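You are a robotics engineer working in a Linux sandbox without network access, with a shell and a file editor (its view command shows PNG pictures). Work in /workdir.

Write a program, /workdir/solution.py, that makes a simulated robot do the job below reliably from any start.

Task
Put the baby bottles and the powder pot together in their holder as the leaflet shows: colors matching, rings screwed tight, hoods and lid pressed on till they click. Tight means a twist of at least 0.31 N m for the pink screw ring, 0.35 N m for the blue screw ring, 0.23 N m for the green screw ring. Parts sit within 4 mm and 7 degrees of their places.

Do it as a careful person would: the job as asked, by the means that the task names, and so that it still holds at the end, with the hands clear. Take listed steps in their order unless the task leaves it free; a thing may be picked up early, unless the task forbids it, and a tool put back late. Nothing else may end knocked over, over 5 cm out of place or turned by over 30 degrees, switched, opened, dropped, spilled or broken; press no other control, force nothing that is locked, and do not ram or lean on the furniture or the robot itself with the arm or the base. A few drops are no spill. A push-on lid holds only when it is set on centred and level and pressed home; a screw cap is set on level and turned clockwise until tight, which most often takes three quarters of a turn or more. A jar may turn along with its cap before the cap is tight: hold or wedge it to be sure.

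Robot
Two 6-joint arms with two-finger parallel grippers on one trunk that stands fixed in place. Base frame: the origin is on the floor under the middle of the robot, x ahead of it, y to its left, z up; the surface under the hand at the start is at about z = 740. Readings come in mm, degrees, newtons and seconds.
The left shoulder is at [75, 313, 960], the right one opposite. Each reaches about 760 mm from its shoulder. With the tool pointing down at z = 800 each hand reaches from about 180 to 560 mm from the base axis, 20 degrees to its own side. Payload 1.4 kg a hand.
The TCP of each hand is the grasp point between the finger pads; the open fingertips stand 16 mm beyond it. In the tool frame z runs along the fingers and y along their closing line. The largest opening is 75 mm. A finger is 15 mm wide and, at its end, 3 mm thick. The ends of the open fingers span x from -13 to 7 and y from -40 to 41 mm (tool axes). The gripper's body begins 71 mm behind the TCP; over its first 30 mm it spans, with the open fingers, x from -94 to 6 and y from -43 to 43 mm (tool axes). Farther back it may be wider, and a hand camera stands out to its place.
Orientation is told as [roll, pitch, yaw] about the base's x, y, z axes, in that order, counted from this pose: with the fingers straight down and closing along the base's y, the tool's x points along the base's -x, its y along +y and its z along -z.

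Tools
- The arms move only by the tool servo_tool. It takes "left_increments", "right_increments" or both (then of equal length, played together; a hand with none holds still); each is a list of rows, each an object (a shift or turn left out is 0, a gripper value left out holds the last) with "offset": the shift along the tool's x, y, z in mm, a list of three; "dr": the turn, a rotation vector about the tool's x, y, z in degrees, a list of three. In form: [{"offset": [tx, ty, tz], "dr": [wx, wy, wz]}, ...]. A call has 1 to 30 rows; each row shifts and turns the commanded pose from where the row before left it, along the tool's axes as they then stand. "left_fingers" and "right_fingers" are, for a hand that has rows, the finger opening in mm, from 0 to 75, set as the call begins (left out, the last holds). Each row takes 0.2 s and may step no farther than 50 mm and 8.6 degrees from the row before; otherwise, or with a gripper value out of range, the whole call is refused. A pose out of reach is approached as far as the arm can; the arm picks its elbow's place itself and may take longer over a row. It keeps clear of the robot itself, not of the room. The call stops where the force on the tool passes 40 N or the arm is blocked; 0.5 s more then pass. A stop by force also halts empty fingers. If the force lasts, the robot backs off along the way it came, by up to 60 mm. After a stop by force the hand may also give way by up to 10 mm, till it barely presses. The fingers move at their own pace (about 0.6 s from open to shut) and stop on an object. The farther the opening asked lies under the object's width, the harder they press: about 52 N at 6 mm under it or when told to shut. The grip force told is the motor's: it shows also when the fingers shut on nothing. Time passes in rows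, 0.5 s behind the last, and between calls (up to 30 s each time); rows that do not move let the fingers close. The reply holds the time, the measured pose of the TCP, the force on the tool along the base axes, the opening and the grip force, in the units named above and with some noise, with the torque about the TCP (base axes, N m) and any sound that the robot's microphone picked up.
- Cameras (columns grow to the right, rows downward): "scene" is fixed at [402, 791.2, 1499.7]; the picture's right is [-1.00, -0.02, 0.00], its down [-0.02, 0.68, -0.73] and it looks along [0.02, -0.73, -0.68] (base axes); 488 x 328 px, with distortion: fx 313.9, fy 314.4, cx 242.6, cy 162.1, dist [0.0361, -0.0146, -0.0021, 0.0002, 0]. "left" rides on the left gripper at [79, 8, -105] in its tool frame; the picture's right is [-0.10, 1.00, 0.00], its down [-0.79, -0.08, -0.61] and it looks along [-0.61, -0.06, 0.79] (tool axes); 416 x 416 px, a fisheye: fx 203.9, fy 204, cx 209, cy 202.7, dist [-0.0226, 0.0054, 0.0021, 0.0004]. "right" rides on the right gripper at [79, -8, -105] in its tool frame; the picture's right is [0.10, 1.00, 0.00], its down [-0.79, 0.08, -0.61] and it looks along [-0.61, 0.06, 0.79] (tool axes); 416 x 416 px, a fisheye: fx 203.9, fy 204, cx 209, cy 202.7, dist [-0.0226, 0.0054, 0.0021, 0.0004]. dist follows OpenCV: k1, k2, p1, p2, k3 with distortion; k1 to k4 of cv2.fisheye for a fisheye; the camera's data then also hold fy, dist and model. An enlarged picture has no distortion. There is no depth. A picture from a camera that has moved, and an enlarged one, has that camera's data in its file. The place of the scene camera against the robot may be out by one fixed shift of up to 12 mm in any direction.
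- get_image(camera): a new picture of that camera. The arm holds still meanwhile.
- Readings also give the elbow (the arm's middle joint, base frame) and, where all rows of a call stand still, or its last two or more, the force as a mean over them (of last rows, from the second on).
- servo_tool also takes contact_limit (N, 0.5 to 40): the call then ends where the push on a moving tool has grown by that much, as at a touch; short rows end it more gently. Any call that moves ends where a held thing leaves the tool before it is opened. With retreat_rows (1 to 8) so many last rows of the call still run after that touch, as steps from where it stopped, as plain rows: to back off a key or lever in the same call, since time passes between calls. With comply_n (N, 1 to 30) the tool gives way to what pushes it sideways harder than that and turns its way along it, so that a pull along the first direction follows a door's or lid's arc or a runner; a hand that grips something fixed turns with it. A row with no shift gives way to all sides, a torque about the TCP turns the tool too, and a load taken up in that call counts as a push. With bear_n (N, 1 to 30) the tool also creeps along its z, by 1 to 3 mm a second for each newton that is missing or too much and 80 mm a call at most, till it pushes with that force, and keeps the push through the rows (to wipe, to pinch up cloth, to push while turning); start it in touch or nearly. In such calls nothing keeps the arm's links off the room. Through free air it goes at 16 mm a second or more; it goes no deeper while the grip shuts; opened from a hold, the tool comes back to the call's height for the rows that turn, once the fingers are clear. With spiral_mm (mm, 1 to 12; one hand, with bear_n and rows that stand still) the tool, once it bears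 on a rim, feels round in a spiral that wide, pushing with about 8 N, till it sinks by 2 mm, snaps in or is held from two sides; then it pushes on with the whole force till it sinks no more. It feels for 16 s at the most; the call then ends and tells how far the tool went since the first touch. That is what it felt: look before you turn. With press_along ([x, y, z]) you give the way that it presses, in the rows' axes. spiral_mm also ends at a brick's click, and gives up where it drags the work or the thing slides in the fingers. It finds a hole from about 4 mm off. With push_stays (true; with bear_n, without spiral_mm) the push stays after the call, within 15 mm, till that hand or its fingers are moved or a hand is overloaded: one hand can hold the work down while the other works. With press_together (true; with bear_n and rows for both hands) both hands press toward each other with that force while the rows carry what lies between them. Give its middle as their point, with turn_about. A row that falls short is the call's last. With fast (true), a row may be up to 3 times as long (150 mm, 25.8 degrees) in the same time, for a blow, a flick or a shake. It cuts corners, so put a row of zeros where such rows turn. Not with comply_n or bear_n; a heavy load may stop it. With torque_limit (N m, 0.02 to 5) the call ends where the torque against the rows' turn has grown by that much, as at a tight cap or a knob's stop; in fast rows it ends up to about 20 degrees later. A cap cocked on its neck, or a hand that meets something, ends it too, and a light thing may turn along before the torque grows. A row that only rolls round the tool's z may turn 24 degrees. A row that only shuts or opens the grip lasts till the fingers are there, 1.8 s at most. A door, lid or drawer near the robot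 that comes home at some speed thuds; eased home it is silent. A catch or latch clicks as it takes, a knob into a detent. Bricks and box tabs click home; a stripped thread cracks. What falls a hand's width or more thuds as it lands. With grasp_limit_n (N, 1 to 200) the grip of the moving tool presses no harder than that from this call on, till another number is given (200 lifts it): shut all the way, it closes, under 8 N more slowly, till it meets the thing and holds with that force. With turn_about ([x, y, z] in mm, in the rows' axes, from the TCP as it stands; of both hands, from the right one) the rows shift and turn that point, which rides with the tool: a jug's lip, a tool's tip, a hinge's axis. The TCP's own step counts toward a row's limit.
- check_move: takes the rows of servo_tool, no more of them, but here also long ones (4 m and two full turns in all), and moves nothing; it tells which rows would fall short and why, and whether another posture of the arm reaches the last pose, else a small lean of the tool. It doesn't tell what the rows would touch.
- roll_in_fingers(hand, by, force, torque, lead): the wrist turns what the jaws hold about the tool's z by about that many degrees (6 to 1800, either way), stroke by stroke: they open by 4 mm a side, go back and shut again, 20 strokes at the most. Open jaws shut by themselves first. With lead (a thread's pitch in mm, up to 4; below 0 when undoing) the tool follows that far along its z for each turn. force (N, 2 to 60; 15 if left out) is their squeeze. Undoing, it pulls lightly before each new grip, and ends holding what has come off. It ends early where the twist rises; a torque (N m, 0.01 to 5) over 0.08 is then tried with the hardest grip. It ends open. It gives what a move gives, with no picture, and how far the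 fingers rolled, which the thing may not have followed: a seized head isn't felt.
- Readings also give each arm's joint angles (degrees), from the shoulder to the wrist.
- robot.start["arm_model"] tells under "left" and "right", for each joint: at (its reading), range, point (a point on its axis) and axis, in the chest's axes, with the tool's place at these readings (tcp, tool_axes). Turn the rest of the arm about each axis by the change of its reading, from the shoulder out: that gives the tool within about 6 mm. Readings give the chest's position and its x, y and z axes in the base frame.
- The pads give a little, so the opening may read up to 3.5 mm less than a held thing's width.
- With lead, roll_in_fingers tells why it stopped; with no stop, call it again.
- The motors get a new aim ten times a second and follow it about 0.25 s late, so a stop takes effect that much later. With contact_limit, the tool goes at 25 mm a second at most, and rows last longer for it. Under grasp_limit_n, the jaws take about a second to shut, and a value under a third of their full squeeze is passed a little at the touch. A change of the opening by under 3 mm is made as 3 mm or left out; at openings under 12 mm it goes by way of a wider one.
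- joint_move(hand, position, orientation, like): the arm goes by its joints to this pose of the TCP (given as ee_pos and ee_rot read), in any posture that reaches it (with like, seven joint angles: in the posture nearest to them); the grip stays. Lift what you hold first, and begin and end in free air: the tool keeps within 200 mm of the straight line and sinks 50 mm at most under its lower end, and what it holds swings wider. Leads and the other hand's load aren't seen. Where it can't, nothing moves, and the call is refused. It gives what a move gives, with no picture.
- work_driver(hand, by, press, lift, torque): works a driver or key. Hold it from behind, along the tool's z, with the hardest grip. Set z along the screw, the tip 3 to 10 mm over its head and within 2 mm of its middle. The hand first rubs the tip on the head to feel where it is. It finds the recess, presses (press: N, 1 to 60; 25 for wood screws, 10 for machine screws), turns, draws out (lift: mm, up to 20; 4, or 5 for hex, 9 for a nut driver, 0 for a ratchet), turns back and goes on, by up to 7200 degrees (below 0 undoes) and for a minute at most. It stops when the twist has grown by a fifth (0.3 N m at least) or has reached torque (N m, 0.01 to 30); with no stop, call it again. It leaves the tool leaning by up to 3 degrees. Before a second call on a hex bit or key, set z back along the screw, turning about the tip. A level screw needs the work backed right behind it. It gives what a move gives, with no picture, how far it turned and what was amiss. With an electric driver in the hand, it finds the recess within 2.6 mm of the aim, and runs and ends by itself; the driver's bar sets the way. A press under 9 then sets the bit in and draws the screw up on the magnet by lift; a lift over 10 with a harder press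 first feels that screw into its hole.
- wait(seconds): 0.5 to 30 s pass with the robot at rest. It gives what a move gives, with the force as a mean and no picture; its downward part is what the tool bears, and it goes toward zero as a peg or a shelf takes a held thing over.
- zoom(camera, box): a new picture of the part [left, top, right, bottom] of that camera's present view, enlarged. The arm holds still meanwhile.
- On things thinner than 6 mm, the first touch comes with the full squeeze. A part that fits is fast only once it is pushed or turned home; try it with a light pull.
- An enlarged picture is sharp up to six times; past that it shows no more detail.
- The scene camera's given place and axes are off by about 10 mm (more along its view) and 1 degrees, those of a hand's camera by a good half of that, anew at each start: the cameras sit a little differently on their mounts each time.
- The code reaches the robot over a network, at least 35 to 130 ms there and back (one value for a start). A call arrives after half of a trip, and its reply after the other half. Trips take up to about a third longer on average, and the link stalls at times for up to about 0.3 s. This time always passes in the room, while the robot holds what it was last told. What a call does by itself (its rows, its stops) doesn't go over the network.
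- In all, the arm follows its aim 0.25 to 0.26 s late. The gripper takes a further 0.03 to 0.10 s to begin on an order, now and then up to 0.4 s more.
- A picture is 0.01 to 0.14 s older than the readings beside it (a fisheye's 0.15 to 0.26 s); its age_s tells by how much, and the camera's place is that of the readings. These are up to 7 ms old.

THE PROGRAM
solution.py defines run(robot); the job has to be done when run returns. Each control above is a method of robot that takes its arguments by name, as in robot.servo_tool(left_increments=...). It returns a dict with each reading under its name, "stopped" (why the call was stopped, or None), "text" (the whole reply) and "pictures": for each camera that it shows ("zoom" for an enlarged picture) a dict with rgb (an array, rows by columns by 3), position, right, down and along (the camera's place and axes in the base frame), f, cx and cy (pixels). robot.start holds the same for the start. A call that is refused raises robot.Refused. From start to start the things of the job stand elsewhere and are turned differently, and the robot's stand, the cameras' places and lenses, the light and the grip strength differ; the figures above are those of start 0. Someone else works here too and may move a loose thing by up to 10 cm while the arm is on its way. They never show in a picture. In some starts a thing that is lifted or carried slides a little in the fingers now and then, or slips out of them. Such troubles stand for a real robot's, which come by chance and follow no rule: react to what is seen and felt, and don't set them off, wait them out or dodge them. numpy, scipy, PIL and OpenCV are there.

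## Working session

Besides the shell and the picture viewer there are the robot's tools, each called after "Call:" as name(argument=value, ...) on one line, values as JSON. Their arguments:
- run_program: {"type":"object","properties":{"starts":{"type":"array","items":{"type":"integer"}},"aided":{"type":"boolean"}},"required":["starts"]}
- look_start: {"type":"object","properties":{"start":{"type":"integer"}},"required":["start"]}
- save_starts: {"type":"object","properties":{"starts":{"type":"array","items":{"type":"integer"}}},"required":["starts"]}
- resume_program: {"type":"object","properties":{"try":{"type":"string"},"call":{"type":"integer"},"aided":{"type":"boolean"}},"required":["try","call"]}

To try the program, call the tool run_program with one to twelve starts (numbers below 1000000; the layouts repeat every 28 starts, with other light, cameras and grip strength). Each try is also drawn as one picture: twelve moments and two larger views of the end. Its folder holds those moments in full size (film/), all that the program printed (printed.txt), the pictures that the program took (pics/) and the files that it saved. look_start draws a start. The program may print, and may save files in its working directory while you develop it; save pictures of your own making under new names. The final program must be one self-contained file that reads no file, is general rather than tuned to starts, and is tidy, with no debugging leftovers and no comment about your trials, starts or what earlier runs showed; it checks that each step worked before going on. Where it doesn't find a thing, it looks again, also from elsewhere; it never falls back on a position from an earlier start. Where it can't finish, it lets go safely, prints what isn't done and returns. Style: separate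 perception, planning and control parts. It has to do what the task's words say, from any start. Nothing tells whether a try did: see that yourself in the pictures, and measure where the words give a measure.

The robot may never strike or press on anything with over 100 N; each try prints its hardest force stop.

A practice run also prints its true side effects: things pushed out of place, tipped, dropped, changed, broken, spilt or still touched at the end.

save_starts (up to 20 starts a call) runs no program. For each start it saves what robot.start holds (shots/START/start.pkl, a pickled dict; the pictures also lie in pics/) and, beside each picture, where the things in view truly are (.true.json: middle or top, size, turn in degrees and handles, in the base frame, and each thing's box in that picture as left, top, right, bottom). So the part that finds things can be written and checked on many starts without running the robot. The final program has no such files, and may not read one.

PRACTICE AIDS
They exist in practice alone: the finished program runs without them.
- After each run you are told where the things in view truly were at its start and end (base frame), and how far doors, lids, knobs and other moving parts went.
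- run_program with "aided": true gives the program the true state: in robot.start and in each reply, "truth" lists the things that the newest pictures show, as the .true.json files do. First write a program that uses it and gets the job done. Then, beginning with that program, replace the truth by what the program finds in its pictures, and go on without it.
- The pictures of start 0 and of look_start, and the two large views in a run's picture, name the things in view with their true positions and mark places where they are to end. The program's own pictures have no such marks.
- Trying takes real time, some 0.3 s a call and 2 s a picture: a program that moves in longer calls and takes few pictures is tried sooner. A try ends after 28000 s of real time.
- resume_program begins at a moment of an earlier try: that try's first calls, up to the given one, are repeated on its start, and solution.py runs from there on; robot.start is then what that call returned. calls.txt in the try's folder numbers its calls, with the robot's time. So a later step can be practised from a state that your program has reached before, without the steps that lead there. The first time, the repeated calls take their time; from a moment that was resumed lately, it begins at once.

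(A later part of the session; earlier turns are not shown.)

```bash
cd /workdir; cat src/i_control.py; sed -n 280,295p src/h_plan.py
```

```text
# =============================================================================
# Control
# =============================================================================

FELL_SHORT = "it fell short"
IDLE = np.zeros((3, 3))


def read_pose(reply, hand):
    rotation = Rotation.from_euler("xyz", reply[hand + "_ee_rot"], degrees=True).as_matrix()
    return pose(reply[hand + "_ee_pos"], rotation @ DOWN)


def read_joints(reply, hand):
    """The joint angles, sharpened by the finer reading of the TCP."""
    q = np.delete(np.array(reply[hand + "_joint angles"], float), 2)
    told, reckoned = read_pose(reply, hand), forward(hand, q)
    miss = np.r_[told[:3, 3] - reckoned[:3, 3], turn_vector(told[:3, :3] @ reckoned[:3, :3].T)]
    weight = 1 / np.array([0.1, 0.1, 0.1, 0.07, 0.07, 0.07])
    slope = weight[:, None] * jacobian(hand, q)
    return q + np.linalg.solve(slope.T @ slope + np.eye(6) / 0.06 ** 2, slope.T @ (weight * miss))


def steps_between(poses):
    """The steps from pose to pose, cut up where they are too long for a row."""
    steps = []
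    for step in inverse(poses[:-1]) @ poses[1:]:
        count = int(max(length(step[:3, 3]) / 49.0, length(turn_vector(step[:3, :3])) / 8.5)) + 1
        marks = blend(pose(), step, np.linspace(0, 1, count + 1))
        steps += list(inverse(marks[:-1]) @ marks[1:])
    return steps


class Arm:
    """One arm with its readings. Its joints trail their aims by friction, droop, and give under the tool's effort.

    All three are made up for here. An effort is a point in tool axes, a force exerted there, and a torque.
    """

    def __init__(self, body, hand):
        self.body, self.hand = body, hand
        picture = body.reply["pictures"][hand]
        self.lens = Lens(picture)
        self.model = ArmModel(hand, inverse(read_pose(body.reply, hand)) @ camera_pose(picture))
        self.q, self.command = read_joints(body.reply, hand), None
        self.slack, self.way, self.droop = np.zeros((3, 6))
        self.effort, self.curbed = IDLE, False
        self.trail = np.array([0.25, 0.7, 0.4, 0.55, 0.45, 0.5])

    @property
    def tool(self):
        return self.model.tool(self.q, self.slack)

    @property
    def opening(self):
        return self.reading("gripper_width")

    @property
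    def aim(self):
        """The joint angles that the motors are now told to hold."""
        q = inverse_kinematics(self.hand, self.command)
        return np.where(np.isnan(q), self.q, q)

    def reading(self, name):
        return self.body.reply[f"{self.hand}_{name}"]

    def torques(self, q):
        return joint_torques(self.hand, q, *self.effort)

    def note(self, way):
        q = read_joints(self.body.reply, self.hand) - FLEX * self.torques(self.q)
        self.slack = np.where(way != 0, way, np.clip(self.slack + (q - self.q) / 0.3, -1, 1))
        self.q = q

    def lag(self, most):
        """How much more than expected the joints that have last moved lag behind their aims.

        That tells nothing under an effort, or with the elbow nearly straight.
        """
        surprise = np.clip(self.aim - self.q - self.droop - self.trail * self.way, -most, most)
        return surprise * (self.way != 0) * (self.effort is IDLE and self.aim[2] > 22)

    def learn(self):
        surprise = self.lag(0.8)
        self.droop = self.droop + 0.15 * surprise
        self.trail = np.clip(self.trail + 0.15 * surprise * self.way, 0.1, 1.3)

    def adapt(self, most=1.2):
        """Fits the droop to the present posture and load; for an arm that has come to rest in free air."""
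        if self.command is not None:
            self.droop = np.clip(self.droop + self.lag(most), -2.2, 2.2)

    def relax(self):
        """Ends the tool's effort.

        After a stop, or a command that the robot has curbed, the commanded pose is set anew to the measured one.
        """
        if self.command is not None and self.effort is not IDLE and not self.curbed:
            self.body.exert({self.hand: IDLE})
        if self.command is None or self.curbed:
            self.command, self.way = read_pose(self.body.reply, self.hand), np.zeros(6)
            self.effort, self.curbed = IDLE, False
            with suppress(Mishap):   # it is refused close to the other hand
                self.body.call("joint_move", hand=self.hand, position=self.reading("ee_pos"),
                               orientation=self.reading("ee_rot"), like=self.reading("joint angles"))

    def exerting(self, effort):
        """The steps of the commanded pose that change the tool's effort where it stands."""
        if self.command is None:
            self.relax()
        before, self.effort = self.torques(self.q), effort
        aims = self.aim + np.linspace(0, 1, 5)[:, None] * GIVE * (self.torques(self.q) - before)
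        aims = np.clip(aims[1:], JOINT_MIN, JOINT_MAX)
        return steps_between(np.concatenate([self.command[None], forward(self.hand, aims)]))

    def steps(self, route, speed, pushing):
        """The steps of the commanded pose that lead the joints along a route; notes the way that each last moves."""
        if self.command is None or not pushing:
            self.relax()
        path = paced(self.hand, np.vstack([self.q, route]), speed)
        ways, way, turning = [], np.zeros(6), self.q.copy()
        for q in path:
            moved = (np.abs(q - turning) > 0.12) | ((q - turning) * way > 0)
            way = np.where(moved, np.sign(q - turning), way)
            turning = np.where(moved, q, turning)
            ways.append(way)
        aims = path + self.droop + self.trail * np.array(ways) + GIVE * self.torques(path)
        aims, self.way = np.clip(aims, JOINT_MIN, JOINT_MAX), way
        return steps_between(np.concatenate([self.command[None], forward(self.hand, aims)]))

    def move(self, route, speed=40.0, **options):
        """Follows a route; a soft part that gives way in the grip stops the arm as if lost, so it goes on then."""
        for _ in range(3):
            stopped = self.body.move({self.hand: route}, speed, **options)
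            if "left the tool" not in (stopped or ""):
                break
            route = route[min(length(np.array(route) - self.q).argmin() + 1, len(route) - 1):]
        return stopped

    def line(self, *tools, speed=22.0, **options):
        """Moves the tool straight from pose to pose; tells why it stopped, if it did."""
        ends = [self.tool, *tools]
        path = self.model.nearest(np.concatenate([blend(a, b, np.linspace(0.2, 1, 5)) for a, b in zip(ends, tools)]))
        reached = joint_room(path) > -2
        if not reached[-1]:
            raise Mishap("it is out of reach")
        return self.move(path[reached], speed, **options)

    def centre(self, point, target, within):
        """Brings a point in tool axes right over a target by the wrist's joints, which have the least friction."""
        before = np.inf
        for _ in range(4):
            miss = (target - apply(self.tool, point))[:2]
            if not within < length(miss) < before + 0.7:
                break
            before = length(miss)
            self.relax()
            slope = jacobian(self.hand, self.q, apply(forward(self.hand, self.q), point))[:2, 3:5]
            change = np.clip(np.linalg.solve(slope.T @ slope + 0.2 * np.eye(2), slope.T @ miss), -1.5, 1.5)
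            resting, change = self.aim - self.trail * self.way, np.r_[0, 0, 0, change, 0]
            self.way = way = np.sign(change) * (np.abs(change) > 0.1)
            goal = resting + np.abs(way) * change + self.trail * way
            run_up = goal - way * (2 * self.trail + 0.9)
            commands = forward(self.hand, np.array([self.aim, run_up, run_up, (run_up + goal) / 2, goal, goal]))
            self.body.play({self.hand: steps_between(commands)}, {self.hand: way})

    def hold(self, rows, **options):
        return self.body.play({self.hand: rows * [pose()]}, **options)

    def open(self, width):
        self.relax()
        self.hold(2, **{self.hand + "_fingers": float(width)})

    def shut(self, handling):
        for _ in range(2):
            if not self.hold(6, grasp_limit_n=handling.force, **{self.hand + "_fingers": handling.least}):
                break

    def holds(self, handling):
        """Whether there is something between the shut fingers; a light grip that does not show is read again."""
        if self.reading("grasp_force") < 1:
            self.body.call("wait", seconds=0.5)
        return self.reading("grasp_force") > 0.5 and self.opening > 0.5 * handling.width

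    def grip(self, handling):
        """Shuts the fingers; tells if they have what they are meant to. Anything else is let go again."""
        self.shut(handling)
        if self.holds(handling) and abs(self.opening - handling.width) < handling.give:
            return True
        if self.opening > 2:   # empty fingers stay shut, as their tips may be in a hole
            self.open(handling.opening)
        return False

    def push(self, point, force):
        """Pushes straight down at a point in tool axes, which has to be in touch; tells why it stopped, if it did."""
        return self.body.exert({self.hand: (point, -force * Z, 0.0)})

    def bear_down(self, depth):
        """Lowers the tool that far or till something holds it up, and leaves it resting there."""
        self.line(shifted(self.tool, -depth * Z), speed=5.0, rest=2)
        self.command = None
        self.relax()

    def feel_round(self):
        """Lets the tool, which bears on a rim, seek the opening in a spiral."""
        self.hold(4, bear_n=8, press_along=(-self.tool[2, :3]).tolist(), spiral_mm=4)
        self.command = None

    def picture(self):
        return Picture(self.body.call("get_image", camera=self.hand)["pictures"][self.hand], self)

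    def enlarged(self, region):
        return self.body.call("zoom", camera=self.hand, box=region)["pictures"]["zoom"]

    def close_up(self, parts, margin, floor=0.0):
        return Picture(self.enlarged(framing(self.lens, self.tool @ self.model.mount, parts, margin, floor)), self)


class Body:
    """The robot's controls, with the state of both arms kept up to date. sounds is all that it has heard."""

    def __init__(self, robot):
        self.robot, self.reply, self.sounds = robot, robot.start, []
        self.arms = {hand: Arm(self, hand) for hand in SIDE}

    def call(self, control, ways=None, **arguments):
        try:
            reply = getattr(self.robot, control)(**arguments)
        except self.robot.Refused as refusal:
            raise Mishap(f"a call was refused ({refusal})") from refusal
        if reply.get("heard"):
            self.sounds.append(str(reply["heard"]))
        if "left_ee_pos" in reply:
            self.reply = reply
            for hand, arm in self.arms.items():
                arm.note((ways or {}).get(hand, np.zeros(6)))
        return reply

    def play(self, steps, ways=None, **options):
        """Plays a list of steps for each moving hand; tells why it stopped, if it did."""
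        count = max(len(own) for own in steps.values())
        for first in range(0, count, 30):
            chunks = {hand: [*own, *count * [pose()]][first:min(first + 30, count)] for hand, own in steps.items()}
            rows = {hand + "_increments": [{"offset": step[:3, 3].tolist(), "dr": turn_vector(step[:3, :3]).tolist()}
                                           for step in chunk] for hand, chunk in chunks.items()}
            reply = self.call("servo_tool", ways, **rows, **options)
            stopped = reply["stopped"]
            for hand, chunk in chunks.items():
                arm = self.arms[hand]
                known = arm.command is not None and not stopped
                arm.command = np.linalg.multi_dot([arm.command, *chunk]) if known else None
                arm.curbed |= f"{hand} hand out of reach" in reply["text"]
            if stopped:
                return stopped
        return None

    def exert(self, efforts):
        """Changes the effort of each given hand; tells why it stopped, if it did."""
        return self.play({hand: self.arms[hand].exerting(effort) + 2 * [pose()] for hand, effort in efforts.items()})

    def move(self, routes, speed=40.0, rest=0, pushing=False, **options):
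        """Moves each hand through its list of joint angles and rests some rows; tells why it stopped, if it did."""
        steps = {hand: self.arms[hand].steps(route, speed, pushing) + rest * [pose()] for hand, route in routes.items()}
        stopped = self.play(steps, {hand: self.arms[hand].way for hand in routes}, **options)
        for hand in () if stopped else routes:
            arm = self.arms[hand]
            wanted, there = forward(hand, routes[hand][-1]), forward(hand, arm.q)
            if np.abs(arm.q - routes[hand][-1]).max() > 3.5 and not pushing:
                arm.command, arm.droop = None, arm.droop / 2
            else:
                arm.learn()
            miss = (there - wanted)[:3, 3] * [1.0, 1.0, 0.4]   # a load makes the arm sag
            if length(miss) > 26 or length(turn_vector(wanted[:3, :3].T @ there[:3, :3])) > 7 + 5 * pushing:
                arm.command, stopped = None, FELL_SHORT
        return stopped
    def viewpoint(self, hold, hover, top, tried):
        """A new tool pose near hover from which the camera looks down on a stack's top, past what the hand holds."""
        model, gripper = self.models[hold.hand], gripper_blocks(hold.handling.width)
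        offsets = [radius * direction(SPINS[::3]) + height * Z for radius, height in ((52, 5), (52, 40), (30, 40))]
        tools = shifted(hover, np.vstack(offsets + [5 * Z]))
        q, rim = model.joints(tools), top.centre + (top.shape.radius + 4) * direction(SPINS[::2])
        gaps = self.gaps(hold.hand, np.nan_to_num(q), hold.handling.width, self.others(hold.part), hold.skin).min(0)
        costs = 3 * ramp(joint_room(q), 8, 0) + 99 * (joint_room(q) < 0) + 20 * ramp(gaps, 16, 0) ** 2
        costs += sum(2.0 * (length((tools - tool)[:, :3, 3]) < 40) for tool in tried)
        for index, tool in enumerate(tools):
            camera = tool @ model.mount
            sight = top.centre - camera[:3, 3]
            bodies = [(block, tool) for block in gripper] + [(hold.part.shape, tool @ hold.inside)]
            askew = ((angle_between(sight, -Z) - 14) / 22) ** 2 + (angle_between(sight, camera[:3, 2]) / 45) ** 4
            costs[index] += askew + 6 * occluded(camera[:3, 3], rim, bodies).mean() + (tool - hover)[2, 3] / 60
        return tools[costs.argmin()]
```

```bash
cd /workdir; sed -n 1,345p src/j_job.py
```

```text
# =============================================================================
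# The job
# =============================================================================

# Where a hand looks from in a survey: its bearing and reach from the arm's base, its height, lean and roll.
SURVEY = ((0, 260, 1000, 8, 0), (20, 250, 1000, 8, 70), (35, 300, 1015, 14, 0), (22, 470, 1025, 24, -70),
          (15, 470, 1025, 24, 80), (0, 430, 1025, 24, 0), (-15, 470, 1025, 24, -80), (-22, 470, 1025, 24, 70),
          (-35, 300, 1015, 14, 0), (-20, 250, 1000, 8, -70))
FINGER_REGION = [95, 115, 325, 345]
TIGHT = {"pink": 0.31, "blue": 0.35, "green": 0.23}
RING_PUSH = 18.0   # a ring binds unless it is pushed onto its bottle
THREAD = 860.0   # how far a ring is turned to be sure that it is down
SQUEEZE = 19.0   # how far it is then turned against the steadied bottle, with the teat's rim giving way
PUSH_ON = ("hood", "lid")
BARE = ("well", "bottle", "pot")   # tops that are best located together with their well
ATTEMPTS = 5
MOST_STEPS = 110
SETBACKS = (Mishap, ArithmeticError, LookupError, ValueError)   # a fit or a plan may also break down on its data


def survey_joints(hand, bearing, reach, height, lean, roll):
    position = flat(arm_base(hand)) + reach * direction(bearing) + height * Z
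    return inverse_kinematics(hand, pose(position, tool_rotation(bearing, lean) @ about(2, roll)))


def parking_pose(hand):
    return pose([230.0, 470.0 * SIDE[hand], 1000.0], tool_rotation(35.0 * SIDE[hand], 0.0))


def attempt(action, *arguments):
    try:
        action(*arguments)
    except SETBACKS as setback:
        print(f"{action.__name__.replace('_', ' ')}: {setback}")


class Job:
    """Takes the leaflet's steps one by one, and looks at or feels the outcome of each.

    fast holds the feeders that are tight and the hoods and lid that have clicked. unsure is set when things
    may lie elsewhere than is known; doubted are parts that may no longer be on their stacks.
    """

    def __init__(self, robot):
        self.body = Body(robot)
        self.arms = self.body.arms
        self.parts, self.doubted, self.fast = [], [], set()
        self.planner = self.hold = None
        self.failures, self.hops = Counter(), Counter()
        self.surveys, self.unsure, self.holder_set = 0, False, False

    @property
    def missing(self):
        return lacking(self.parts, self.planner.stacks if self.planner else STACKS)

    # ----- Looking -----

    def fit_cameras(self):
        """Finds how the cameras sit on the hands, from pictures of the fingers."""
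        self.body.move({hand: [survey_joints(hand, *SURVEY[0])] for hand in SIDE})
        shots = {hand: [] for hand in SIDE}
        for opening in (WIDEST, 24.0):
            self.body.play(dict.fromkeys(SIDE, 3 * [pose()]), left_fingers=opening, right_fingers=opening)
            for hand, arm in self.arms.items():
                shots[hand].append((arm.enlarged(FINGER_REGION), arm.opening))
        for hand, arm in self.arms.items():
            arm.model.mount = fit_mount(arm.model.mount, shots[hand])

    def survey(self):
        """Wide pictures of the whole table, from other places each time."""
        pictures, swing, way = [], 5.0 * (self.surveys % 3 - 3 * (self.surveys % 3 == 2)), (-1) ** self.surveys
        self.surveys += 1
        for bearing, reach, height, lean, roll in SURVEY:
            routes = {hand: [survey_joints(hand, bearing + swing, reach, height, lean, way * roll)] for hand in SIDE}
            if self.body.move(routes, left_fingers=4, right_fingers=4) not in (None, FELL_SHORT):
                raise Mishap("an arm was stopped while looking round")
            pictures += [arm.picture() for arm in self.arms.values()]
        return pictures

    def take_stock(self):
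        pictures = [Picture(self.body.reply["pictures"][hand], arm) for hand, arm in self.arms.items()]
        self.fit_cameras()
        for picture in pictures:
            picture.locate()
        while self.missing and self.surveys < 2 or not self.parts and self.surveys < 4:
            pictures += self.survey()
            found = take_stock(pictures)
            self.parts[:] = found if any(part.kind == "well" for part in found) else []
        if not self.parts:
            raise Mishap("the holder was not found")
        for part in self.parts:
            part.pose = grounded(part)
        models = {hand: arm.model for hand, arm in self.arms.items()}
        self.planner = Planner(models, Room(pictures, self.parts), self.parts)

    def look_round(self):
        """Looks over the whole table again for parts that have moved or fallen."""
        for arm in self.arms.values():
            self.park(arm)
        pictures = self.survey()
        for picture in pictures:
            review(picture, self.parts, [])
        unseen = [part for part in self.parts if (part.loose or part in self.doubted)
                  and len(cross_check(pictures, [part], self.planner.others(part))) < 2]
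        self.parts[:] = [part for part in self.parts if not (part.loose and part in unseen)]
        known = [part for part in self.parts if part not in unseen]
        for part in seek(pictures, lacking(known, self.planner.stacks), known, True):
            if any(length(flat(p.centre - part.centre)) < 20 for p in unseen if not p.loose):
                continue
            if (part.kind, part.colour) not in self.missing:
                self.parts.remove([p for p in unseen if p.name == part.name and p in self.parts][0])
            self.parts.append(part.at(grounded(part)))
        self.unsure, self.doubted = False, []

    def glance(self, arm):
        """Follows what has moved within the hand's view; tells how far the holder has."""
        carried = self.carried()
        before = np.array([well.foot for well in self.planner.wells])
        review(arm.picture(), self.parts, carried)
        moved = length(np.array([well.foot for well in self.planner.wells]) - before).max()
        self.holder_set &= moved < 30
        return moved

    def carried(self):
        """The parts in the hand, with their poses brought up to date."""
        if self.hold is None:
            return []
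        load = self.planner.moving_with(self.hold.part)
        shift_all(load, self.arms[self.hold.hand].tool @ self.hold.inside @ inverse(self.hold.part.pose))
        return load

    def look_at(self, arm, part, guess):
        """The part as it is seen from close by."""
        sighting = fit_loose(arm.close_up([guess], 16), guess, self.planner.others(part))
        if sighting.score < 0.35:
            self.unsure = True
            raise Mishap("it is not where it was seen before")
        return sighting.part

    def look_at_held(self, arm):
        hold = self.hold
        self.carried()
        found, score = fit_held(arm.close_up([hold.part], 12), hold.part, self.planner.others(hold.part))
        if score > 0.3:
            hold.inside = inverse(arm.tool) @ found.pose

    def look_at_stack(self, arm, stack):
        """Where a stack's foot would be under its top, as that is seen from close by; None if it is not seen."""
        self.carried()
        bare = stack[-1].kind in BARE
        shown = stack if bare else stack[1:]
        picture, others = arm.close_up(shown, 12), self.planner.others(*shown)
        fit = fit_parts(picture, shown, 10.0, (10, 10, 2.0), 0.0 if bare else (1.5, 1.5, 0), others)
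        top = shown[-1].at(fit.motion @ shown[-1].pose)
        there = fit.quality > 0.25 and (bare or overlap(picture, top, others) > 0.3)
        return stack[0].foot + top.centre - shown[-1].centre if there else None

    def look_at_seat(self, arm, well, seat):
        """The seat's place as it is seen from just over it, in one picture with the held part."""
        hold, stack = self.hold, self.planner.stack(well)
        self.carried()
        offset = seat - hold.part.seated(well).foot - hold.handling.early * Z
        stack = stack if stack[-1].kind in BARE else stack[1:]
        shown = [part.at(shifted(part.pose, offset)) for part in stack]
        picture = arm.close_up([hold.part, *shown], 8, seat[2] - 55)
        others = self.planner.others(*stack, hold.part)
        found, score = fit_held(picture, hold.part, others + shown)
        if score > 0.5:
            hold.inside = inverse(arm.tool) @ found.pose
        for search, spread, least in ((7.0, 4, 0.45), (20.0, 12, 0.52)):
            fit = fit_parts(picture, shown, search, (spread, spread, 2.0), 0.0, others + self.carried())
            shift = apply(fit.motion, seat) - seat
            if fit.quality > least and length(flat(shift)) < search and abs(shift[2]) < 5:
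                return seat + shift
        return seat

    def doubt(self, stack):
        self.unsure, self.doubted = True, stack[1:]
        return Mishap(f"the {stack[-1].name} is not where it was seen before")

    # ----- Moving -----

    def park(self, arm):
        if length((arm.tool - parking_pose(arm.hand))[:3, 3]) > 25:
            self.follow(arm, parking_pose(arm.hand), arm.opening)

    def travel(self, arm, tool, opening=None):
        """Takes the tool through the air to a pose, with the other arm out of the way."""
        for other in self.arms.values():
            if other is not arm:
                self.park(other)
        self.follow(arm, tool, opening)

    def follow(self, arm, tool, opening):
        hold = self.hold if self.hold and self.hold.hand == arm.hand else None
        obstacles = self.planner.others(*self.carried()) if hold else self.parts
        level = hold and hold.part.kind != "vent" and min(hold.part.axis[2], (tool @ hold.inside)[2, 2]) > 0.9
        upright = hold.inside[:3, 2] if level else None
        goal = arm.model.nearest(tool)
        if joint_room(goal) < -2:
            raise Mishap("it is out of reach")
        route = self.planner.route(arm.hand, arm.q, goal, max(opening or 0, arm.opening), obstacles,
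                                   hold.skin if hold else np.zeros((0, 3)), upright)
        fingers = {} if hold else {arm.hand + "_fingers": float(np.clip(opening, 0, WIDEST))}
        self.check(arm, arm.move(route, 30.0 if hold else 42.0, **fingers))

    def check(self, arm, stopped=None):
        """Makes sure that a move has met nothing and that the hand still holds what it held."""
        if self.hold and self.hold.hand == arm.hand and not arm.holds(self.hold.handling):
            self.carried()
            self.hold.part.pose = self.hold.origin
            self.hold, self.unsure = None, True
            raise Mishap("it slipped out of the fingers")
        if stopped:
            self.unsure = True
            raise Mishap(f"the {arm.hand} arm was stopped")

    def rise(self, arm, height, **options):
        """Takes the tool straight up or down, as far as the arm reaches."""
        tools = shifted(arm.tool, np.linspace(0, height, 6)[:, None] * Z)
        reached = np.flatnonzero(joint_room(arm.model.nearest(tools)) > -1)
        if len(reached) and reached[-1]:
            stopped = arm.line(tools[reached[-1]], **options)
            self.check(arm, None if options else stopped)
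            if height > 0:
                arm.adapt(2.5)

    def descend(self, arm, tool, height):
        """Lowers the open hand to a pose, with a halt at which the arm's droop is felt."""
        self.check(arm, arm.line(shifted(tool, 0.7 * height * Z), shifted(tool, 14 * Z), speed=14.0, rest=2))
        self.settle(arm, tool, (2.5, 2.8, 3.2, 4.0, 5.5))

    def settle(self, arm, tool, tolerances):
        """Brings the hand to rest at a pose that is near, with one try for each tolerance."""
        for within in tolerances:
            arm.adapt()
            self.check(arm, arm.line(tool, speed=7.0, rest=2 if arm.q[2] > 36 else 8))   # a straight elbow creeps
            if abs(arm.tool[2, 3] - tool[2, 3]) < within and arm.q[2] > 46:
                arm.centre(np.zeros(3), tool[:3, 3], 1.8)
            if np.abs(arm.tool - tool)[:3, 3].max() < within:
                return
        raise Mishap("the hand does not get to it")

    def release(self, arm, height):
        opening = self.hold.handling.opening
        self.hold = None
        arm.open(opening)
        self.rise(arm, height)

    # ----- Taking and setting down -----

    def take(self, arm, carry):
        """Grips a part and lifts it. Tells False, with nothing touched, if things have moved since the plan."""
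        part, handling, height = carry.part, carry.handling, approach_height(carry.part)
        planned = part.frame @ carry.grasp
        self.travel(arm, shifted(planned, height * Z), handling.opening)
        self.glance(arm)
        if length((part.frame @ carry.grasp - planned)[:3, 3]) > 30:
            return False
        seen = self.look_at(arm, part, part)
        if not misread(arm.q, seen, part):
            shift_all(self.planner.moving_with(part), grounded(seen) @ inverse(part.pose))
        if not self.planner.still_fits(carry):
            return False
        self.descend(arm, seen.frame @ carry.grasp, height)
        if arm.q[2] < 36:   # a stretched arm is best guided by sight
            seen = self.look_at(arm, part, seen)
            if np.abs(arm.tool - seen.frame @ carry.grasp)[:3, 3].max() > 2.2:
                self.settle(arm, seen.frame @ carry.grasp, np.linspace(2.2, 3.2, 8))
        tool = seen.frame @ carry.grasp
        place = self.rest_on_rim(arm, seen.frame, 11.0) if handling is HANDLING["teat"] else seen.frame
        if not arm.grip(handling):
            self.rise(arm, height)
            raise Mishap("the fingers did not get hold of it")
        inside = inverse(arm.tool) @ place
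        inside = shifted(inside, -(inverse(arm.tool) @ tool)[1, 3] * Y)
        self.hold, part.well = Hold(arm.hand, part, handling, inside, inside, part.pose), None
        self.rise(arm, height)
        return True

    @staticmethod
    def rest_on_rim(arm, place, depth):
        """Slides the fingers loosely down a teat till their tips bear on its rim; tells the teat's pose then."""
        arm.open(SHAPES["teat"].soft + 1)
        arm.bear_down(depth)
        tips = apply(arm.tool, np.array(box([-7.5, 7.5], [0], [FINGERTIP])))
        return shifted(place, (tips[:, 2].min() - TEAT_RIM - place[2, 3]) * Z)

    def lay_down(self, arm, end):
        """Puts what the hand holds on the table."""
        hold = self.hold
        self.check(arm, arm.line(shifted(end, 25 * Z), shifted(end, 2.5 * Z), speed=12.0))
        if hold.handling.force > 24:
            arm.push(hold.foot, 5)
        rest = hold.part.at(arm.tool @ hold.inside)
        rest.pose = shifted(rest.frame, (TABLE - rest.at(rest.frame).skin[:, 2].min()) * Z)
        shift_all(self.carried(), rest.pose @ inverse(hold.part.pose))
        self.release(arm, approach_height(rest))

    def relay(self, arm, goal):
        """Brings what the hand holds to a resting place."""
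        for look in (True, False):
            end = self.planner.stance(self.hold, goal, arm.tool)
            if end is None:
                raise Mishap("there is no room to put it down")
            if look:
                self.travel(arm, shifted(end, 45 * Z))
                self.glance(arm)
                if goal.kind != "well":
                    self.look_at_held(arm)
        self.travel(arm, shifted(end, 40 * Z))
        self.lay_down(arm, end)

    def seat_stance(self, arm, well):
        end = self.planner.stance(self.hold, self.hold.part.seated(well), arm.tool)
        if end is None:
            raise Mishap("its place can't be reached")
        return end

    def sight_seat(self, arm, well):
        """Looks at the held part and at its stack; tells the tool's pose at the seat."""
        hold, stack, tried = self.hold, self.planner.stack(well), []
        for _ in range(4):
            hover = shifted(self.seat_stance(arm, well), hold.handling.lift * Z)
            tried.append(self.planner.viewpoint(hold, hover, stack[-1], tried))
            self.travel(arm, tried[-1])
            if self.glance(arm) > 25:
                continue
            self.look_at_held(arm)
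            if hold.part.kind == "teat" and abs(hold.foot[0]) > 7.5:
                raise Mishap("it sits at the edge of the fingers")
            foot = self.look_at_stack(arm, stack)
            if foot is not None:
                return shifted(self.seat_stance(arm, well), foot - well.foot)
        raise self.doubt(stack)

    def close_in(self, arm, well, end):
        """Brings the held part from high over its seat to just over it, by sight; tells the seat's place."""
        hold, handling = self.hold, self.hold.handling
        seat = apply(end, hold.foot)
        self.travel(arm, shifted(end, handling.lift * Z))
        seat = np.r_[self.look_at_seat(arm, well, seat)[:2], seat[2]]
        for _ in range(3):
```

```bash
cd /workdir; sed -n 345,680p src/j_job.py
```

```text
        for _ in range(3):
            over = shifted(end, seat - apply(end, hold.foot))
            tools = [shifted(over, height * Z) for height in (arm.tool[2, 3] - over[2, 3], handling.gate)]
            self.check(arm, arm.line(*tools, speed=10.0, rest=2))
            arm.adapt(0.8)
            before, seat = seat, self.look_at_seat(arm, well, seat)
            if length(flat(seat - before)) < 4.5:
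                break
        return seat

    def lower_on(self, arm, well, end, aside):
        """Lowers the held part onto its seat, or that far aside of it; tells the seat's place and if it is down."""
        hold, kind = self.hold, self.hold.part.kind
        seat = self.close_in(arm, well, end)
        point = apply(hold.inside, hold.part.shape.centre * (kind == "vent"))
        aside = aside * unit(flat(arm.tool[:3, 0]))
        arm.centre(point, seat + aside, 0.7)
        if kind == "teat":
            seat = self.look_at_seat(arm, well, seat)
            arm.centre(point, seat + aside, 0.7)
            if length(flat(seat + aside - apply(arm.tool, hold.foot))) > 2.6:   # it would be tipped off the knob
                return seat, False
        self.check(arm, arm.line(shifted(arm.tool, (seat - apply(arm.tool, hold.foot))[2] * Z), speed=6.0, rest=1))
        if kind == "teat":
            return seat, self.slide_on(arm, seat)
        if kind == "vent":
            self.look_at_held(arm)
        else:
            self.check(arm, arm.push(hold.foot, 5))
            if not self.is_down(arm, seat):
                arm.feel_round()
                self.check(arm)
        return seat, self.is_down(arm, seat)

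    def is_down(self, arm, seat):
        there = arm.tool @ self.hold.inside
        return there[2, 3] - seat[2] < self.hold.handling.leeway and angle_between(there[:3, 2], Z) < 12

    def slide_on(self, arm, seat):
        """Pushes a teat down by its rim, as it fits the vent's knob only while it is round.

        Tells if it is on the knob; it sits low then, and can't be squeezed flat. If not, the fingers have it again.
        """
        hold, place = self.hold, arm.tool @ self.hold.inside
        place = self.rest_on_rim(arm, place, place[2, 3] - seat[2] + hold.handling.early + 3)
        arm.shut(hold.handling)
        self.check(arm)
        hold.inside = inverse(arm.tool) @ place
        return place[2, 3] < seat[2] - 2.5 or arm.opening > hold.handling.width + 1.2

    def clicked(self, heard):
        """Whether there has been a click since that many sounds were heard."""
        return any("snap" in sound or "click" in sound for sound in self.body.sounds[heard:])

    def press(self, arm, point, heard):
        """Presses down ever harder at a point in tool axes, till there is a click; tells if there was one."""
        first = apply(arm.tool, point)
        for force in (11, 17, 22, 27, 32):
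            strayed = length((apply(arm.tool, point) - first) * [1.0, 1.0, 0.5]) > 8
            if self.clicked(heard) or strayed or arm.push(point, force):
                break
        arm.relax()
        return self.clicked(heard)

    def seat(self, arm, well):
        """Sets what the hand holds in its place, and presses it home if it is a hood or the lid."""
        part, lift, heard = self.hold.part, self.hold.handling.lift, len(self.body.sounds)
        for aside in (0.0, 0.0, 2.0, -2.0):
            seat, down = self.lower_on(arm, well, self.sight_seat(arm, well), aside)
            if down or part.kind in PUSH_ON and self.clicked(heard):
                break
            self.rise(arm, lift)
        else:
            raise Mishap("it does not go into its place")
        if part.kind in PUSH_ON and self.press(arm, self.hold.foot, heard):
            self.fast.add(part)
        part.pose, part.well = part.seated(well).pose, well
        self.release(arm, max(lift, 50.0))
        if part.kind not in PUSH_ON or part not in self.fast:
            self.inspect(arm, part, seat - HANDLING[part.kind].early * (part.kind != "ring") * Z)

    def inspect(self, arm, part, seat):
        """Makes sure that a part sits on its seat; one that does not counts as loose again."""
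        expected = part.at(pose(seat))
        found, score = fit_seated(arm.close_up([expected], 16), expected, self.planner.others(part))
        miss = (found.centre - expected.centre) / (2.0 if part.kind == "vent" else 1.0)
        askew = angle_between(found.axis, Z) > (16 if part.kind == "vent" else 8)
        high = miss[2] > HANDLING[part.kind].leeway + 2 and part.kind not in ("ring", "teat")
        if score > 0.35 and length(flat(miss)) < 10 and not high and not askew:
            return
        self.hops[part] += 1
        part.pose, part.well = shifted(found.pose, flat(part.foot - seat)), None
        self.unsure |= score < 0.35
        raise Mishap("it does not sit right")

    def carry(self, carry):
        arm = self.arms[carry.hand]
        if not self.take(arm, carry):
            self.failures[carry.part.name] += 0.4
        elif carry.goal.well:
            self.seat(arm, carry.goal.well)
        else:
            self.hops[carry.part] += 1
            self.relay(arm, carry.goal)
            self.holder_set |= carry.part.kind == "well"

    # ----- Screwing and pressing -----

    def screw(self, arm, stroke):
        """One stroke: grips the ring and turns it under a push."""
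        handling = HANDLING["ring"]
        if not arm.grip(handling):
            raise Mishap("the fingers did not get hold of it")
        self.check(arm, arm.push(handling.depth * Z, RING_PUSH))
        self.check(arm, arm.move(arm.model.joints(stroke[1:]), 47.0, pushing=True))
        arm.open(handling.opening)

    def screw_down(self, ring):
        """Turns a ring till the bottle turns along in its well; from then on the stack is one feeder."""
        hand, stroke = self.planner.somehow(self.planner.stroke, ring)
        arm, handling, stack = self.arms[hand], HANDLING["ring"], self.planner.stack(ring.well)
        self.travel(arm, shifted(stroke[0], handling.lift * Z), handling.opening)
        if self.glance(arm) > 20:
            return
        seen, score = fit_tilted(arm.close_up([ring], 12), ring.at(shifted(ring.pose, 4 * Z)),
                                 self.planner.others(ring), 10.0, (10, 10, 3), 0.0)
        if score < 0.35:
            raise self.doubt(stack)
        stroke = shifted(self.planner.stroke(ring, [hand])[1], flat(seen.foot - ring.foot))
        self.travel(arm, shifted(stroke[0], handling.lift * Z), handling.opening)
        self.descend(arm, stroke[0], handling.lift)
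        for count in range(int(np.ceil(THREAD / (10 * len(stroke) - 10)))):
            if count:
                self.check(arm, arm.move(arm.model.joints(stroke[::-1]), 47.0))
            self.screw(arm, stroke)
        self.rise(arm, handling.lift)
        self.parts[:] = self.planner.others(*stack[1:]) + [Part("feeder", ring.colour, pose()).seated(ring.well)]
        self.planner.stacks[ring.colour] = ("feeder", "hood")

    def steady(self, helper, grip):
        """The second hand looks at the feeder that the first one holds, and grips its body."""
        feeder, = self.carried()
        self.check(helper, helper.line(grip @ pose(-60 * Z), speed=20.0))
        seen, score = fit_tilted(helper.close_up([feeder], 12), feeder, self.planner.others(feeder), 14.0, 8, 2.0)
        if score < 0.3:
            raise Mishap("the second hand does not see it")
        grip = shifted(grip, apply(seen.pose, STEADYING.height * Z) - apply(grip, STEADYING.depth * Z))
        self.check(helper, helper.line(grip @ pose(-40 * Z), grip, speed=10.0))
        helper.centre(np.zeros(3), grip[:3, 3], 1.8)
        if not helper.grip(STEADYING):
            raise Mishap("the second hand did not get hold of it")

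    def twist(self, arm, helper):
        """Turns the ring of a steadied feeder well past the torque asked for; tells if it got there.

        The joints' friction adds to the torque read at the ring and takes from that read at the bottle.
        """
        feeder, = self.carried()
        axis, centre, tight = feeder.axis, feeder.centre, TIGHT[feeder.colour]
        efforts = {own.hand: (apply(inverse(own.tool), centre), way * RING_PUSH * axis, way * (2 * tight + 0.1) * axis)
                   for own, way in ((arm, -1), (helper, 1))}
        firsts, turns, idle, most = (arm.tool, helper.tool), np.zeros(2), 0.0, 0.0
        self.check(arm, self.body.exert(efforts))
        for _ in range(int(TWIST / 4)):
            step = np.clip(idle + SQUEEZE + 2 - np.ptp(turns), 3, 6)
            goal = turned(firsts[0], turn(-min(turns[0] + step, TWIST) * axis), centre)
            self.check(arm, arm.line(goal, speed=12.0, rest=2, pushing=True))
            turns = np.array([turn_vector(first[:3, :3] @ own.tool[:3, :3].T) @ axis
                              for own, first in zip((arm, helper), firsts)])
            felt = np.subtract(arm.reading("ft_torque"), helper.reading("ft_torque")) @ axis / 2
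            most = max(most, felt)
            idle = np.ptp(turns) if most < 0.2 else idle
            if np.ptp(turns) - idle > SQUEEZE + 7 * (most < 1.5 * tight + 0.1) or felt > 1.1:
                break
        return most > 1.35 * tight + 0.08

    def tighten(self, feeder):
        """Lifts a feeder out of its well, tightens its ring between both hands and puts it back."""
        well, carry = feeder.well, self.planner.somehow(self.planner.lifting, feeder)
        arm, helper = self.arms[carry.hand], self.arms[OTHER[carry.hand]]
        if carry.part is not feeder:
            return self.carry(carry)
        if not self.take(arm, carry):
            raise Mishap("it has moved")
        self.look_at_held(arm)
        tool, grip = self.planner.meeting(self.hold)
        self.travel(arm, tool)
        self.look_at_held(arm)
        self.follow(helper, grip @ pose(-STAND_OFF * Z), WIDEST)
        try:
            self.steady(helper, grip)
            if self.twist(arm, helper):
                self.fast.add(feeder)
        finally:
            self.body.exert({arm.hand: IDLE, helper.hand: IDLE})
            helper.open(WIDEST)
            helper.line(helper.tool @ pose(-45 * Z), grip @ pose(-STAND_OFF * Z), speed=20.0)
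        self.seat(arm, well)
        if feeder not in self.fast:
            raise Mishap("it does not get tight")

    def press_home(self, part):
        """Presses on the top of a hood or lid that has not clicked yet; if that fails, it is to be set on anew."""
        hand, tool = self.planner.touch(part)
        arm, heard = self.arms[hand], len(self.body.sounds)
        self.travel(arm, shifted(tool, 40 * Z), 0.0)
        if self.glance(arm) > 20:
            return
        seat = self.look_at_stack(arm, [part.well, part])
        if seat is None:
            raise self.doubt([part.well, part])
        tool = shifted(self.planner.touch(part)[1], flat(seat - part.well.foot))
        self.check(arm, arm.line(tool, speed=10.0))
        clicked = self.press(arm, FINGERTIP * Z, heard)
        self.rise(arm, 40.0)
        if not clicked:
            part.well = None
            raise Mishap("it does not click")
        self.fast.add(part)

    # ----- The steps in their order -----

    def done(self, part):
        return not part.loose and (part in self.fast or part.kind not in PUSH_ON + ("ring", "feeder"))

    def next_part(self):
        """The first part in the leaflet's order that is not done and whose stack is ready for it."""
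        ready = []
        for part in self.parts:
            if self.done(part) or self.failures[part.name] >= ATTEMPTS * (2 if part.kind in ("vent", "teat") else 1):
                continue
            well = part.well or self.planner.well_for(part)
            below = [p for p in self.planner.stack(well)[1:] if p is not part and self.done(p)]
            if len(below) == self.planner.stacks[well.colour].index(part.kind):
                ready.append(part)
        return min(ready, default=None,
                   key=lambda p: (STEPS.index(p.kind), p.loose, -self.hops[p], strain(p.centre).min()))

    def prepare(self):
        """The carry that has to come before the holder is filled, if there is one."""
        if any(part.well for part in self.parts) or self.failures["holder"] >= ATTEMPTS:
            self.planner.site = self.planner.wells
            return None
        carry = None if self.holder_set else self.planner.somehow(self.planner.holder_carry)
        if carry is None:
            self.holder_set, self.planner.site = True, self.planner.wells
        return carry or self.planner.somehow(self.planner.rescue)

    def step(self):
        """Takes the next step; tells False when there is none left."""
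        name, carry, self.planner.grace = "holder", None, 0.0
        for arm in self.arms.values():
            arm.command = None
        try:
            if self.unsure:
                self.look_round()
            carry = self.prepare()
            if carry is None:
                part = self.next_part()
                if part is None:
                    self.unsure = bool(self.missing) and self.surveys < 6
                    return self.unsure
                name = part.name
                if not part.loose:
                    {"ring": self.screw_down, "feeder": self.tighten}.get(part.kind, self.press_home)(part)
                    return True
                carry = self.planner.somehow(self.planner.next_carry, part, self.hops[part])
            self.carry(carry)
        except SETBACKS as setback:
            print(f"{name}: {setback}")
            self.failures[name] += 1
            self.planner.failed += [carry] if carry else []
            self.let_go()
        return True

    def put_away(self, arm):
        end = self.planner.refuge(self.hold, arm.tool)
        if end is None:
            raise Mishap("there is no room to put it down")
        self.travel(arm, shifted(end, 40 * Z))
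        self.lay_down(arm, end)

    def put_aside(self, arm):
        """Takes what the hand holds, as it hangs there, over a free place and lowers it."""
        self.carried()
        for ways in itertools.islice(self.planner.resting_places(self.hold.part), 40):
            tool = shifted(arm.tool, flat(ways[0].centre - self.hold.part.centre)) if ways else None
            if ways and joint_room(arm.model.joints(tool)) > 5:
                self.travel(arm, tool)
                break
        self.put_down_here(arm)

    def put_down_here(self, arm):
        """Lowers what the hand holds till it touches something."""
        self.rise(arm, TABLE - min(part.skin[:, 2].min() for part in self.carried()), contact_limit=8)
        self.unsure = True
        self.release(arm, 60.0)

    def withdraw(self, arm):
        self.hold = None
        if arm.tool[2, 3] < TABLE + 190:
            if arm.reading("grasp_force") > 2 and arm.opening > 2:
                arm.open(min(arm.opening + 14, WIDEST))
            self.rise(arm, 55.0)

    def let_go(self):
        """Puts down whatever a hand holds and takes the hands clear of the parts."""
        for remedy in (self.put_away, self.put_aside, self.put_down_here):
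            if self.hold:
                attempt(remedy, self.arms[self.hold.hand])
        for arm in self.arms.values():
            attempt(self.withdraw, arm)

    def assemble(self):
        self.take_stock()
        for _ in range(MOST_STEPS):
            if not self.step():
                break
        for arm in self.arms.values():
            attempt(self.park, arm)

    def report(self):
        undone = [f"{colour} {kind} (not found)" for kind, colour in self.missing]
        undone += [part.name for part in self.parts if not self.done(part)]
        print("Not done: " + ", ".join(undone) if undone else "All parts are in their places, tight and clicked.")


def run(robot):
    job = Job(robot)
    attempt(job.assemble)
    job.report()
```

```bash
cd /workdir; cat src/a_geometry.py
```

```text
"""Assembles a baby bottle set in its holder with two soft-jointed arms.

Sections: geometry, models, perception, planning, control and the job itself.
Lengths are in mm, angles in degrees, poses are 4 x 4 matrices in the base frame.
"""
import itertools
from collections import Counter
from contextlib import suppress
from dataclasses import dataclass, replace

import cv2
import numpy as np
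from scipy import ndimage
from scipy.linalg import block_diag
from scipy.optimize import least_squares
from scipy.spatial import ConvexHull
from scipy.spatial.transform import Rotation

# =============================================================================
# Geometry
# =============================================================================

X, Y, Z = np.eye(3)
TABLE = 740.0
SIDE = {"left": 1, "right": -1}
DOWN = np.diag([-1.0, 1.0, -1.0])

UPPER_ARM = 264.0
FOREARM = np.array([245.0, 0.0, 60.0])
WRIST_LINK = 74.0
WRIST_TO_TCP = np.array([44.0, 0.0, 166.3])
JOINT_MIN = np.array([-148.0, -88.0, 14.0, -88.0, 2.0, -118.0])
JOINT_MAX = np.array([173.0, 118.0, 175.0, 88.0, 178.0, 118.0])
# Degrees per N m by which a joint gives: unseen by its motor, and in all with the motor's soft control.
FLEX = np.array([0.06, 0.06, 0.07, 0.5, 0.5, 0.5])
GIVE = FLEX + np.degrees(1 / np.array([80.0, 80.0, 80.0, 10.0, 10.0, 10.0]))


def unit(v):
    v = np.asarray(v, float)
    return v / np.maximum(np.linalg.norm(v, axis=-1, keepdims=True), 1e-12)


def length(v):
    return np.linalg.norm(v, axis=-1)


def wrap(angle):
    return (angle + 180.0) % 360.0 - 180.0


def heading(v):
    return np.degrees(np.arctan2(v[..., 1], v[..., 0]))


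def direction(angle):
    a = np.radians(angle)
    return np.stack([np.cos(a), np.sin(a), 0.0 * a], -1)


def angle_between(a, b):
    return np.degrees(np.arccos(np.clip(np.sum(unit(a) * unit(b), -1), -1, 1)))


def flat(v):
    return np.asarray(v, float) * [1.0, 1.0, 0.0]


def ramp(x, low, high):
    return np.clip((x - low) / (high - low), 0.0, 1.0)


def about(axis, angle):
    """Rotations about the coordinate axis 0, 1 or 2; the angle may be an array."""
    a = np.radians(np.asarray(angle, float))
    i, j = (axis + 1) % 3, (axis + 2) % 3
    m = np.zeros(a.shape + (3, 3))
    m[..., axis, axis] = 1.0
    m[..., i, i] = m[..., j, j] = np.cos(a)
    m[..., j, i] = np.sin(a)
    m[..., i, j] = -np.sin(a)
    return m


def turn(vector):
    shape = np.shape(vector)
    return Rotation.from_rotvec(np.reshape(vector, (-1, 3)), degrees=True).as_matrix().reshape(shape + (3,))


def turn_vector(matrix):
    return Rotation.from_matrix(matrix).as_rotvec(degrees=True)


def align(a, b):
    """The smallest rotation that takes direction a to direction b."""
    return turn(unit(np.cross(a, b) + [1e-10, 0, 0]) * angle_between(a, b)[..., None])


def pose(position=(0.0, 0.0, 0.0), rotation=np.eye(3)):
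    position, rotation = np.asarray(position, float), np.asarray(rotation, float)
    t = np.zeros(np.broadcast_shapes(position.shape[:-1], rotation.shape[:-2]) + (4, 4))
    t[..., :3, :3], t[..., :3, 3], t[..., 3, 3] = rotation, position, 1.0
    return t


def rotated(rotation, v):
    return np.einsum("...ij,...j->...i", rotation, v)


def inverse(t):
    back = np.swapaxes(t[..., :3, :3], -1, -2)
    return pose(-rotated(back, t[..., :3, 3]), back)


def apply(t, points):
    """One point or a list of points, moved by one pose or by each of several."""
    points = np.asarray(points, float)
    moved = points @ np.swapaxes(t[..., :3, :3], -1, -2)
    return moved + (t[..., :3, 3] if points.ndim == 1 else t[..., None, :3, 3])


def shifted(t, offset):
    return pose(t[..., :3, 3] + offset, t[..., :3, :3])


def turned(t, rotation, centre):
    return pose(centre + rotated(rotation, t[..., :3, 3] - centre), rotation @ t[..., :3, :3])


def blend(a, b, share):
    """Poses on the straight way from a to b."""
    share = np.asarray(share, float)[..., None]
    swing = turn_vector(a[:3, :3].T @ b[:3, :3])
    return pose(a[:3, 3] + share * (b[:3, 3] - a[:3, 3]), a[:3, :3] @ turn(share * swing))


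def tool_rotation(yaw, lean):
    """Fingers closing level; a positive lean swings them away from the camera's side."""
    return about(2, yaw) @ about(1, -np.asarray(lean, float)) @ DOWN


def arm_base(hand):
    return np.array([60.0, 300.0 * SIDE[hand], 960.0])


def arm_chain(hand, q):
    """Tool pose, joint origins and joint axes for one or many sets of joint angles."""
    s, q = SIDE[hand], np.asarray(q, float)
    r1 = about(2, -s * q[..., 0])
    r2 = r1 @ about(1, q[..., 1])
    r3 = r2 @ about(1, q[..., 2] - 90)
    r4 = r3 @ about(1, q[..., 3] - 90)
    r5 = r4 @ about(0, s * (q[..., 4] - 90))
    tool = r5 @ about(2, s * q[..., 5]) @ DOWN
    shoulder = arm_base(hand) + 20.0 * r1[..., 0]
    elbow = shoulder + UPPER_ARM * r2[..., 2]
    knuckle = elbow + r3 @ FOREARM
    wrist = knuckle - WRIST_LINK * r4[..., 2]
    origins = np.stack([arm_base(hand) + 0 * wrist, shoulder, elbow, knuckle, wrist, wrist], -2)
    pitch = r1[..., 1]
    axes = np.stack([-s * r1[..., 2], pitch, pitch, pitch, s * r4[..., 0], s * r5[..., 2]], -2)
    return pose(wrist + tool @ WRIST_TO_TCP, tool), origins, axes


def forward(hand, q):
    return arm_chain(hand, q)[0]


def inverse_kinematics(hand, t):
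    """Joint angles for one or many tool poses; NaN where the arm is too short."""
    s, r = SIDE[hand], t[..., :3, :3]
    wrist = t[..., :3, 3] - r @ WRIST_TO_TCP - arm_base(hand)
    azimuth = heading(wrist)
    local = about(2, -azimuth) @ r
    pitch = np.degrees(np.arctan2(local[..., 0, 2], local[..., 2, 2])) % 360
    swing = np.degrees(np.arcsin(np.clip(local[..., 1, 2], -1, 1)))
    roll = heading((about(0, -swing) @ about(1, 180 - pitch) @ local @ DOWN)[..., 0])
    out = length(wrist[..., :2]) - 20.0 - WRIST_LINK * np.sin(np.radians(pitch))
    up = wrist[..., 2] - WRIST_LINK * np.cos(np.radians(pitch))
    fore = length(FOREARM)
    cosine = (out ** 2 + up ** 2 - UPPER_ARM ** 2 - fore ** 2) / (2 * UPPER_ARM * fore)
    bend = np.arccos(np.where(np.abs(cosine) <= 1, cosine, np.nan))
    q2 = np.degrees(np.arctan2(out, up) - np.arctan2(fore * np.sin(bend), UPPER_ARM + fore * cosine))
    q3 = np.degrees(bend + np.arctan2(FOREARM[2], FOREARM[0]))
    return np.stack([-s * azimuth, q2, q3, pitch - q2 - q3, 90 + s * swing, s * roll], -1)


def joint_room(q):
    """Degrees left to the nearest joint limit; negative where the pose is out of reach."""
    return np.nan_to_num(np.minimum(q - JOINT_MIN, JOINT_MAX - q).min(-1), nan=-99.0)


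def jacobian(hand, q, point=None):
    """Shift of a point on the tool and turn of the tool, per degree of each joint."""
    tool, origins, axes = arm_chain(hand, q)
    point = tool[..., None, :3, 3] if point is None else point
    return np.swapaxes(np.concatenate([np.radians(1.0) * np.cross(axes, point - origins), axes], -1), -1, -2)


def joint_torques(hand, q, point, force, torque=0.0):
    """What the joints bear, in N m, when the tool exerts a force at a point in its own axes, and a torque."""
    tool, origins, axes = arm_chain(hand, q)
    return np.sum((np.cross(apply(tool, point)[..., None, :] - origins, 1e-3 * force) + torque) * axes, -1)


def gravity_load(hand, q):
    """Rough torque in N m that the arm's own weight puts on each joint."""
    tool, origins, axes = arm_chain(hand, q)
    o = np.moveaxis(origins, -2, 0)
    masses = [((o[1] + o[2]) / 2, 1.4), ((o[2] + o[3]) / 2, 1.0), (o[3], 0.45), (o[4], 0.4),
              (apply(tool, [-44.0, 0.0, -100.0]), 0.8)]
    load = np.zeros(np.shape(q))
    for link, (centre, mass) in enumerate(masses, 2):
        moment = np.cross(centre[..., None, :] - origins, -9.81e-3 * mass * Z)
        load[..., :link] += np.sum(moment * axes, -1)[..., :link]
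    return load
```

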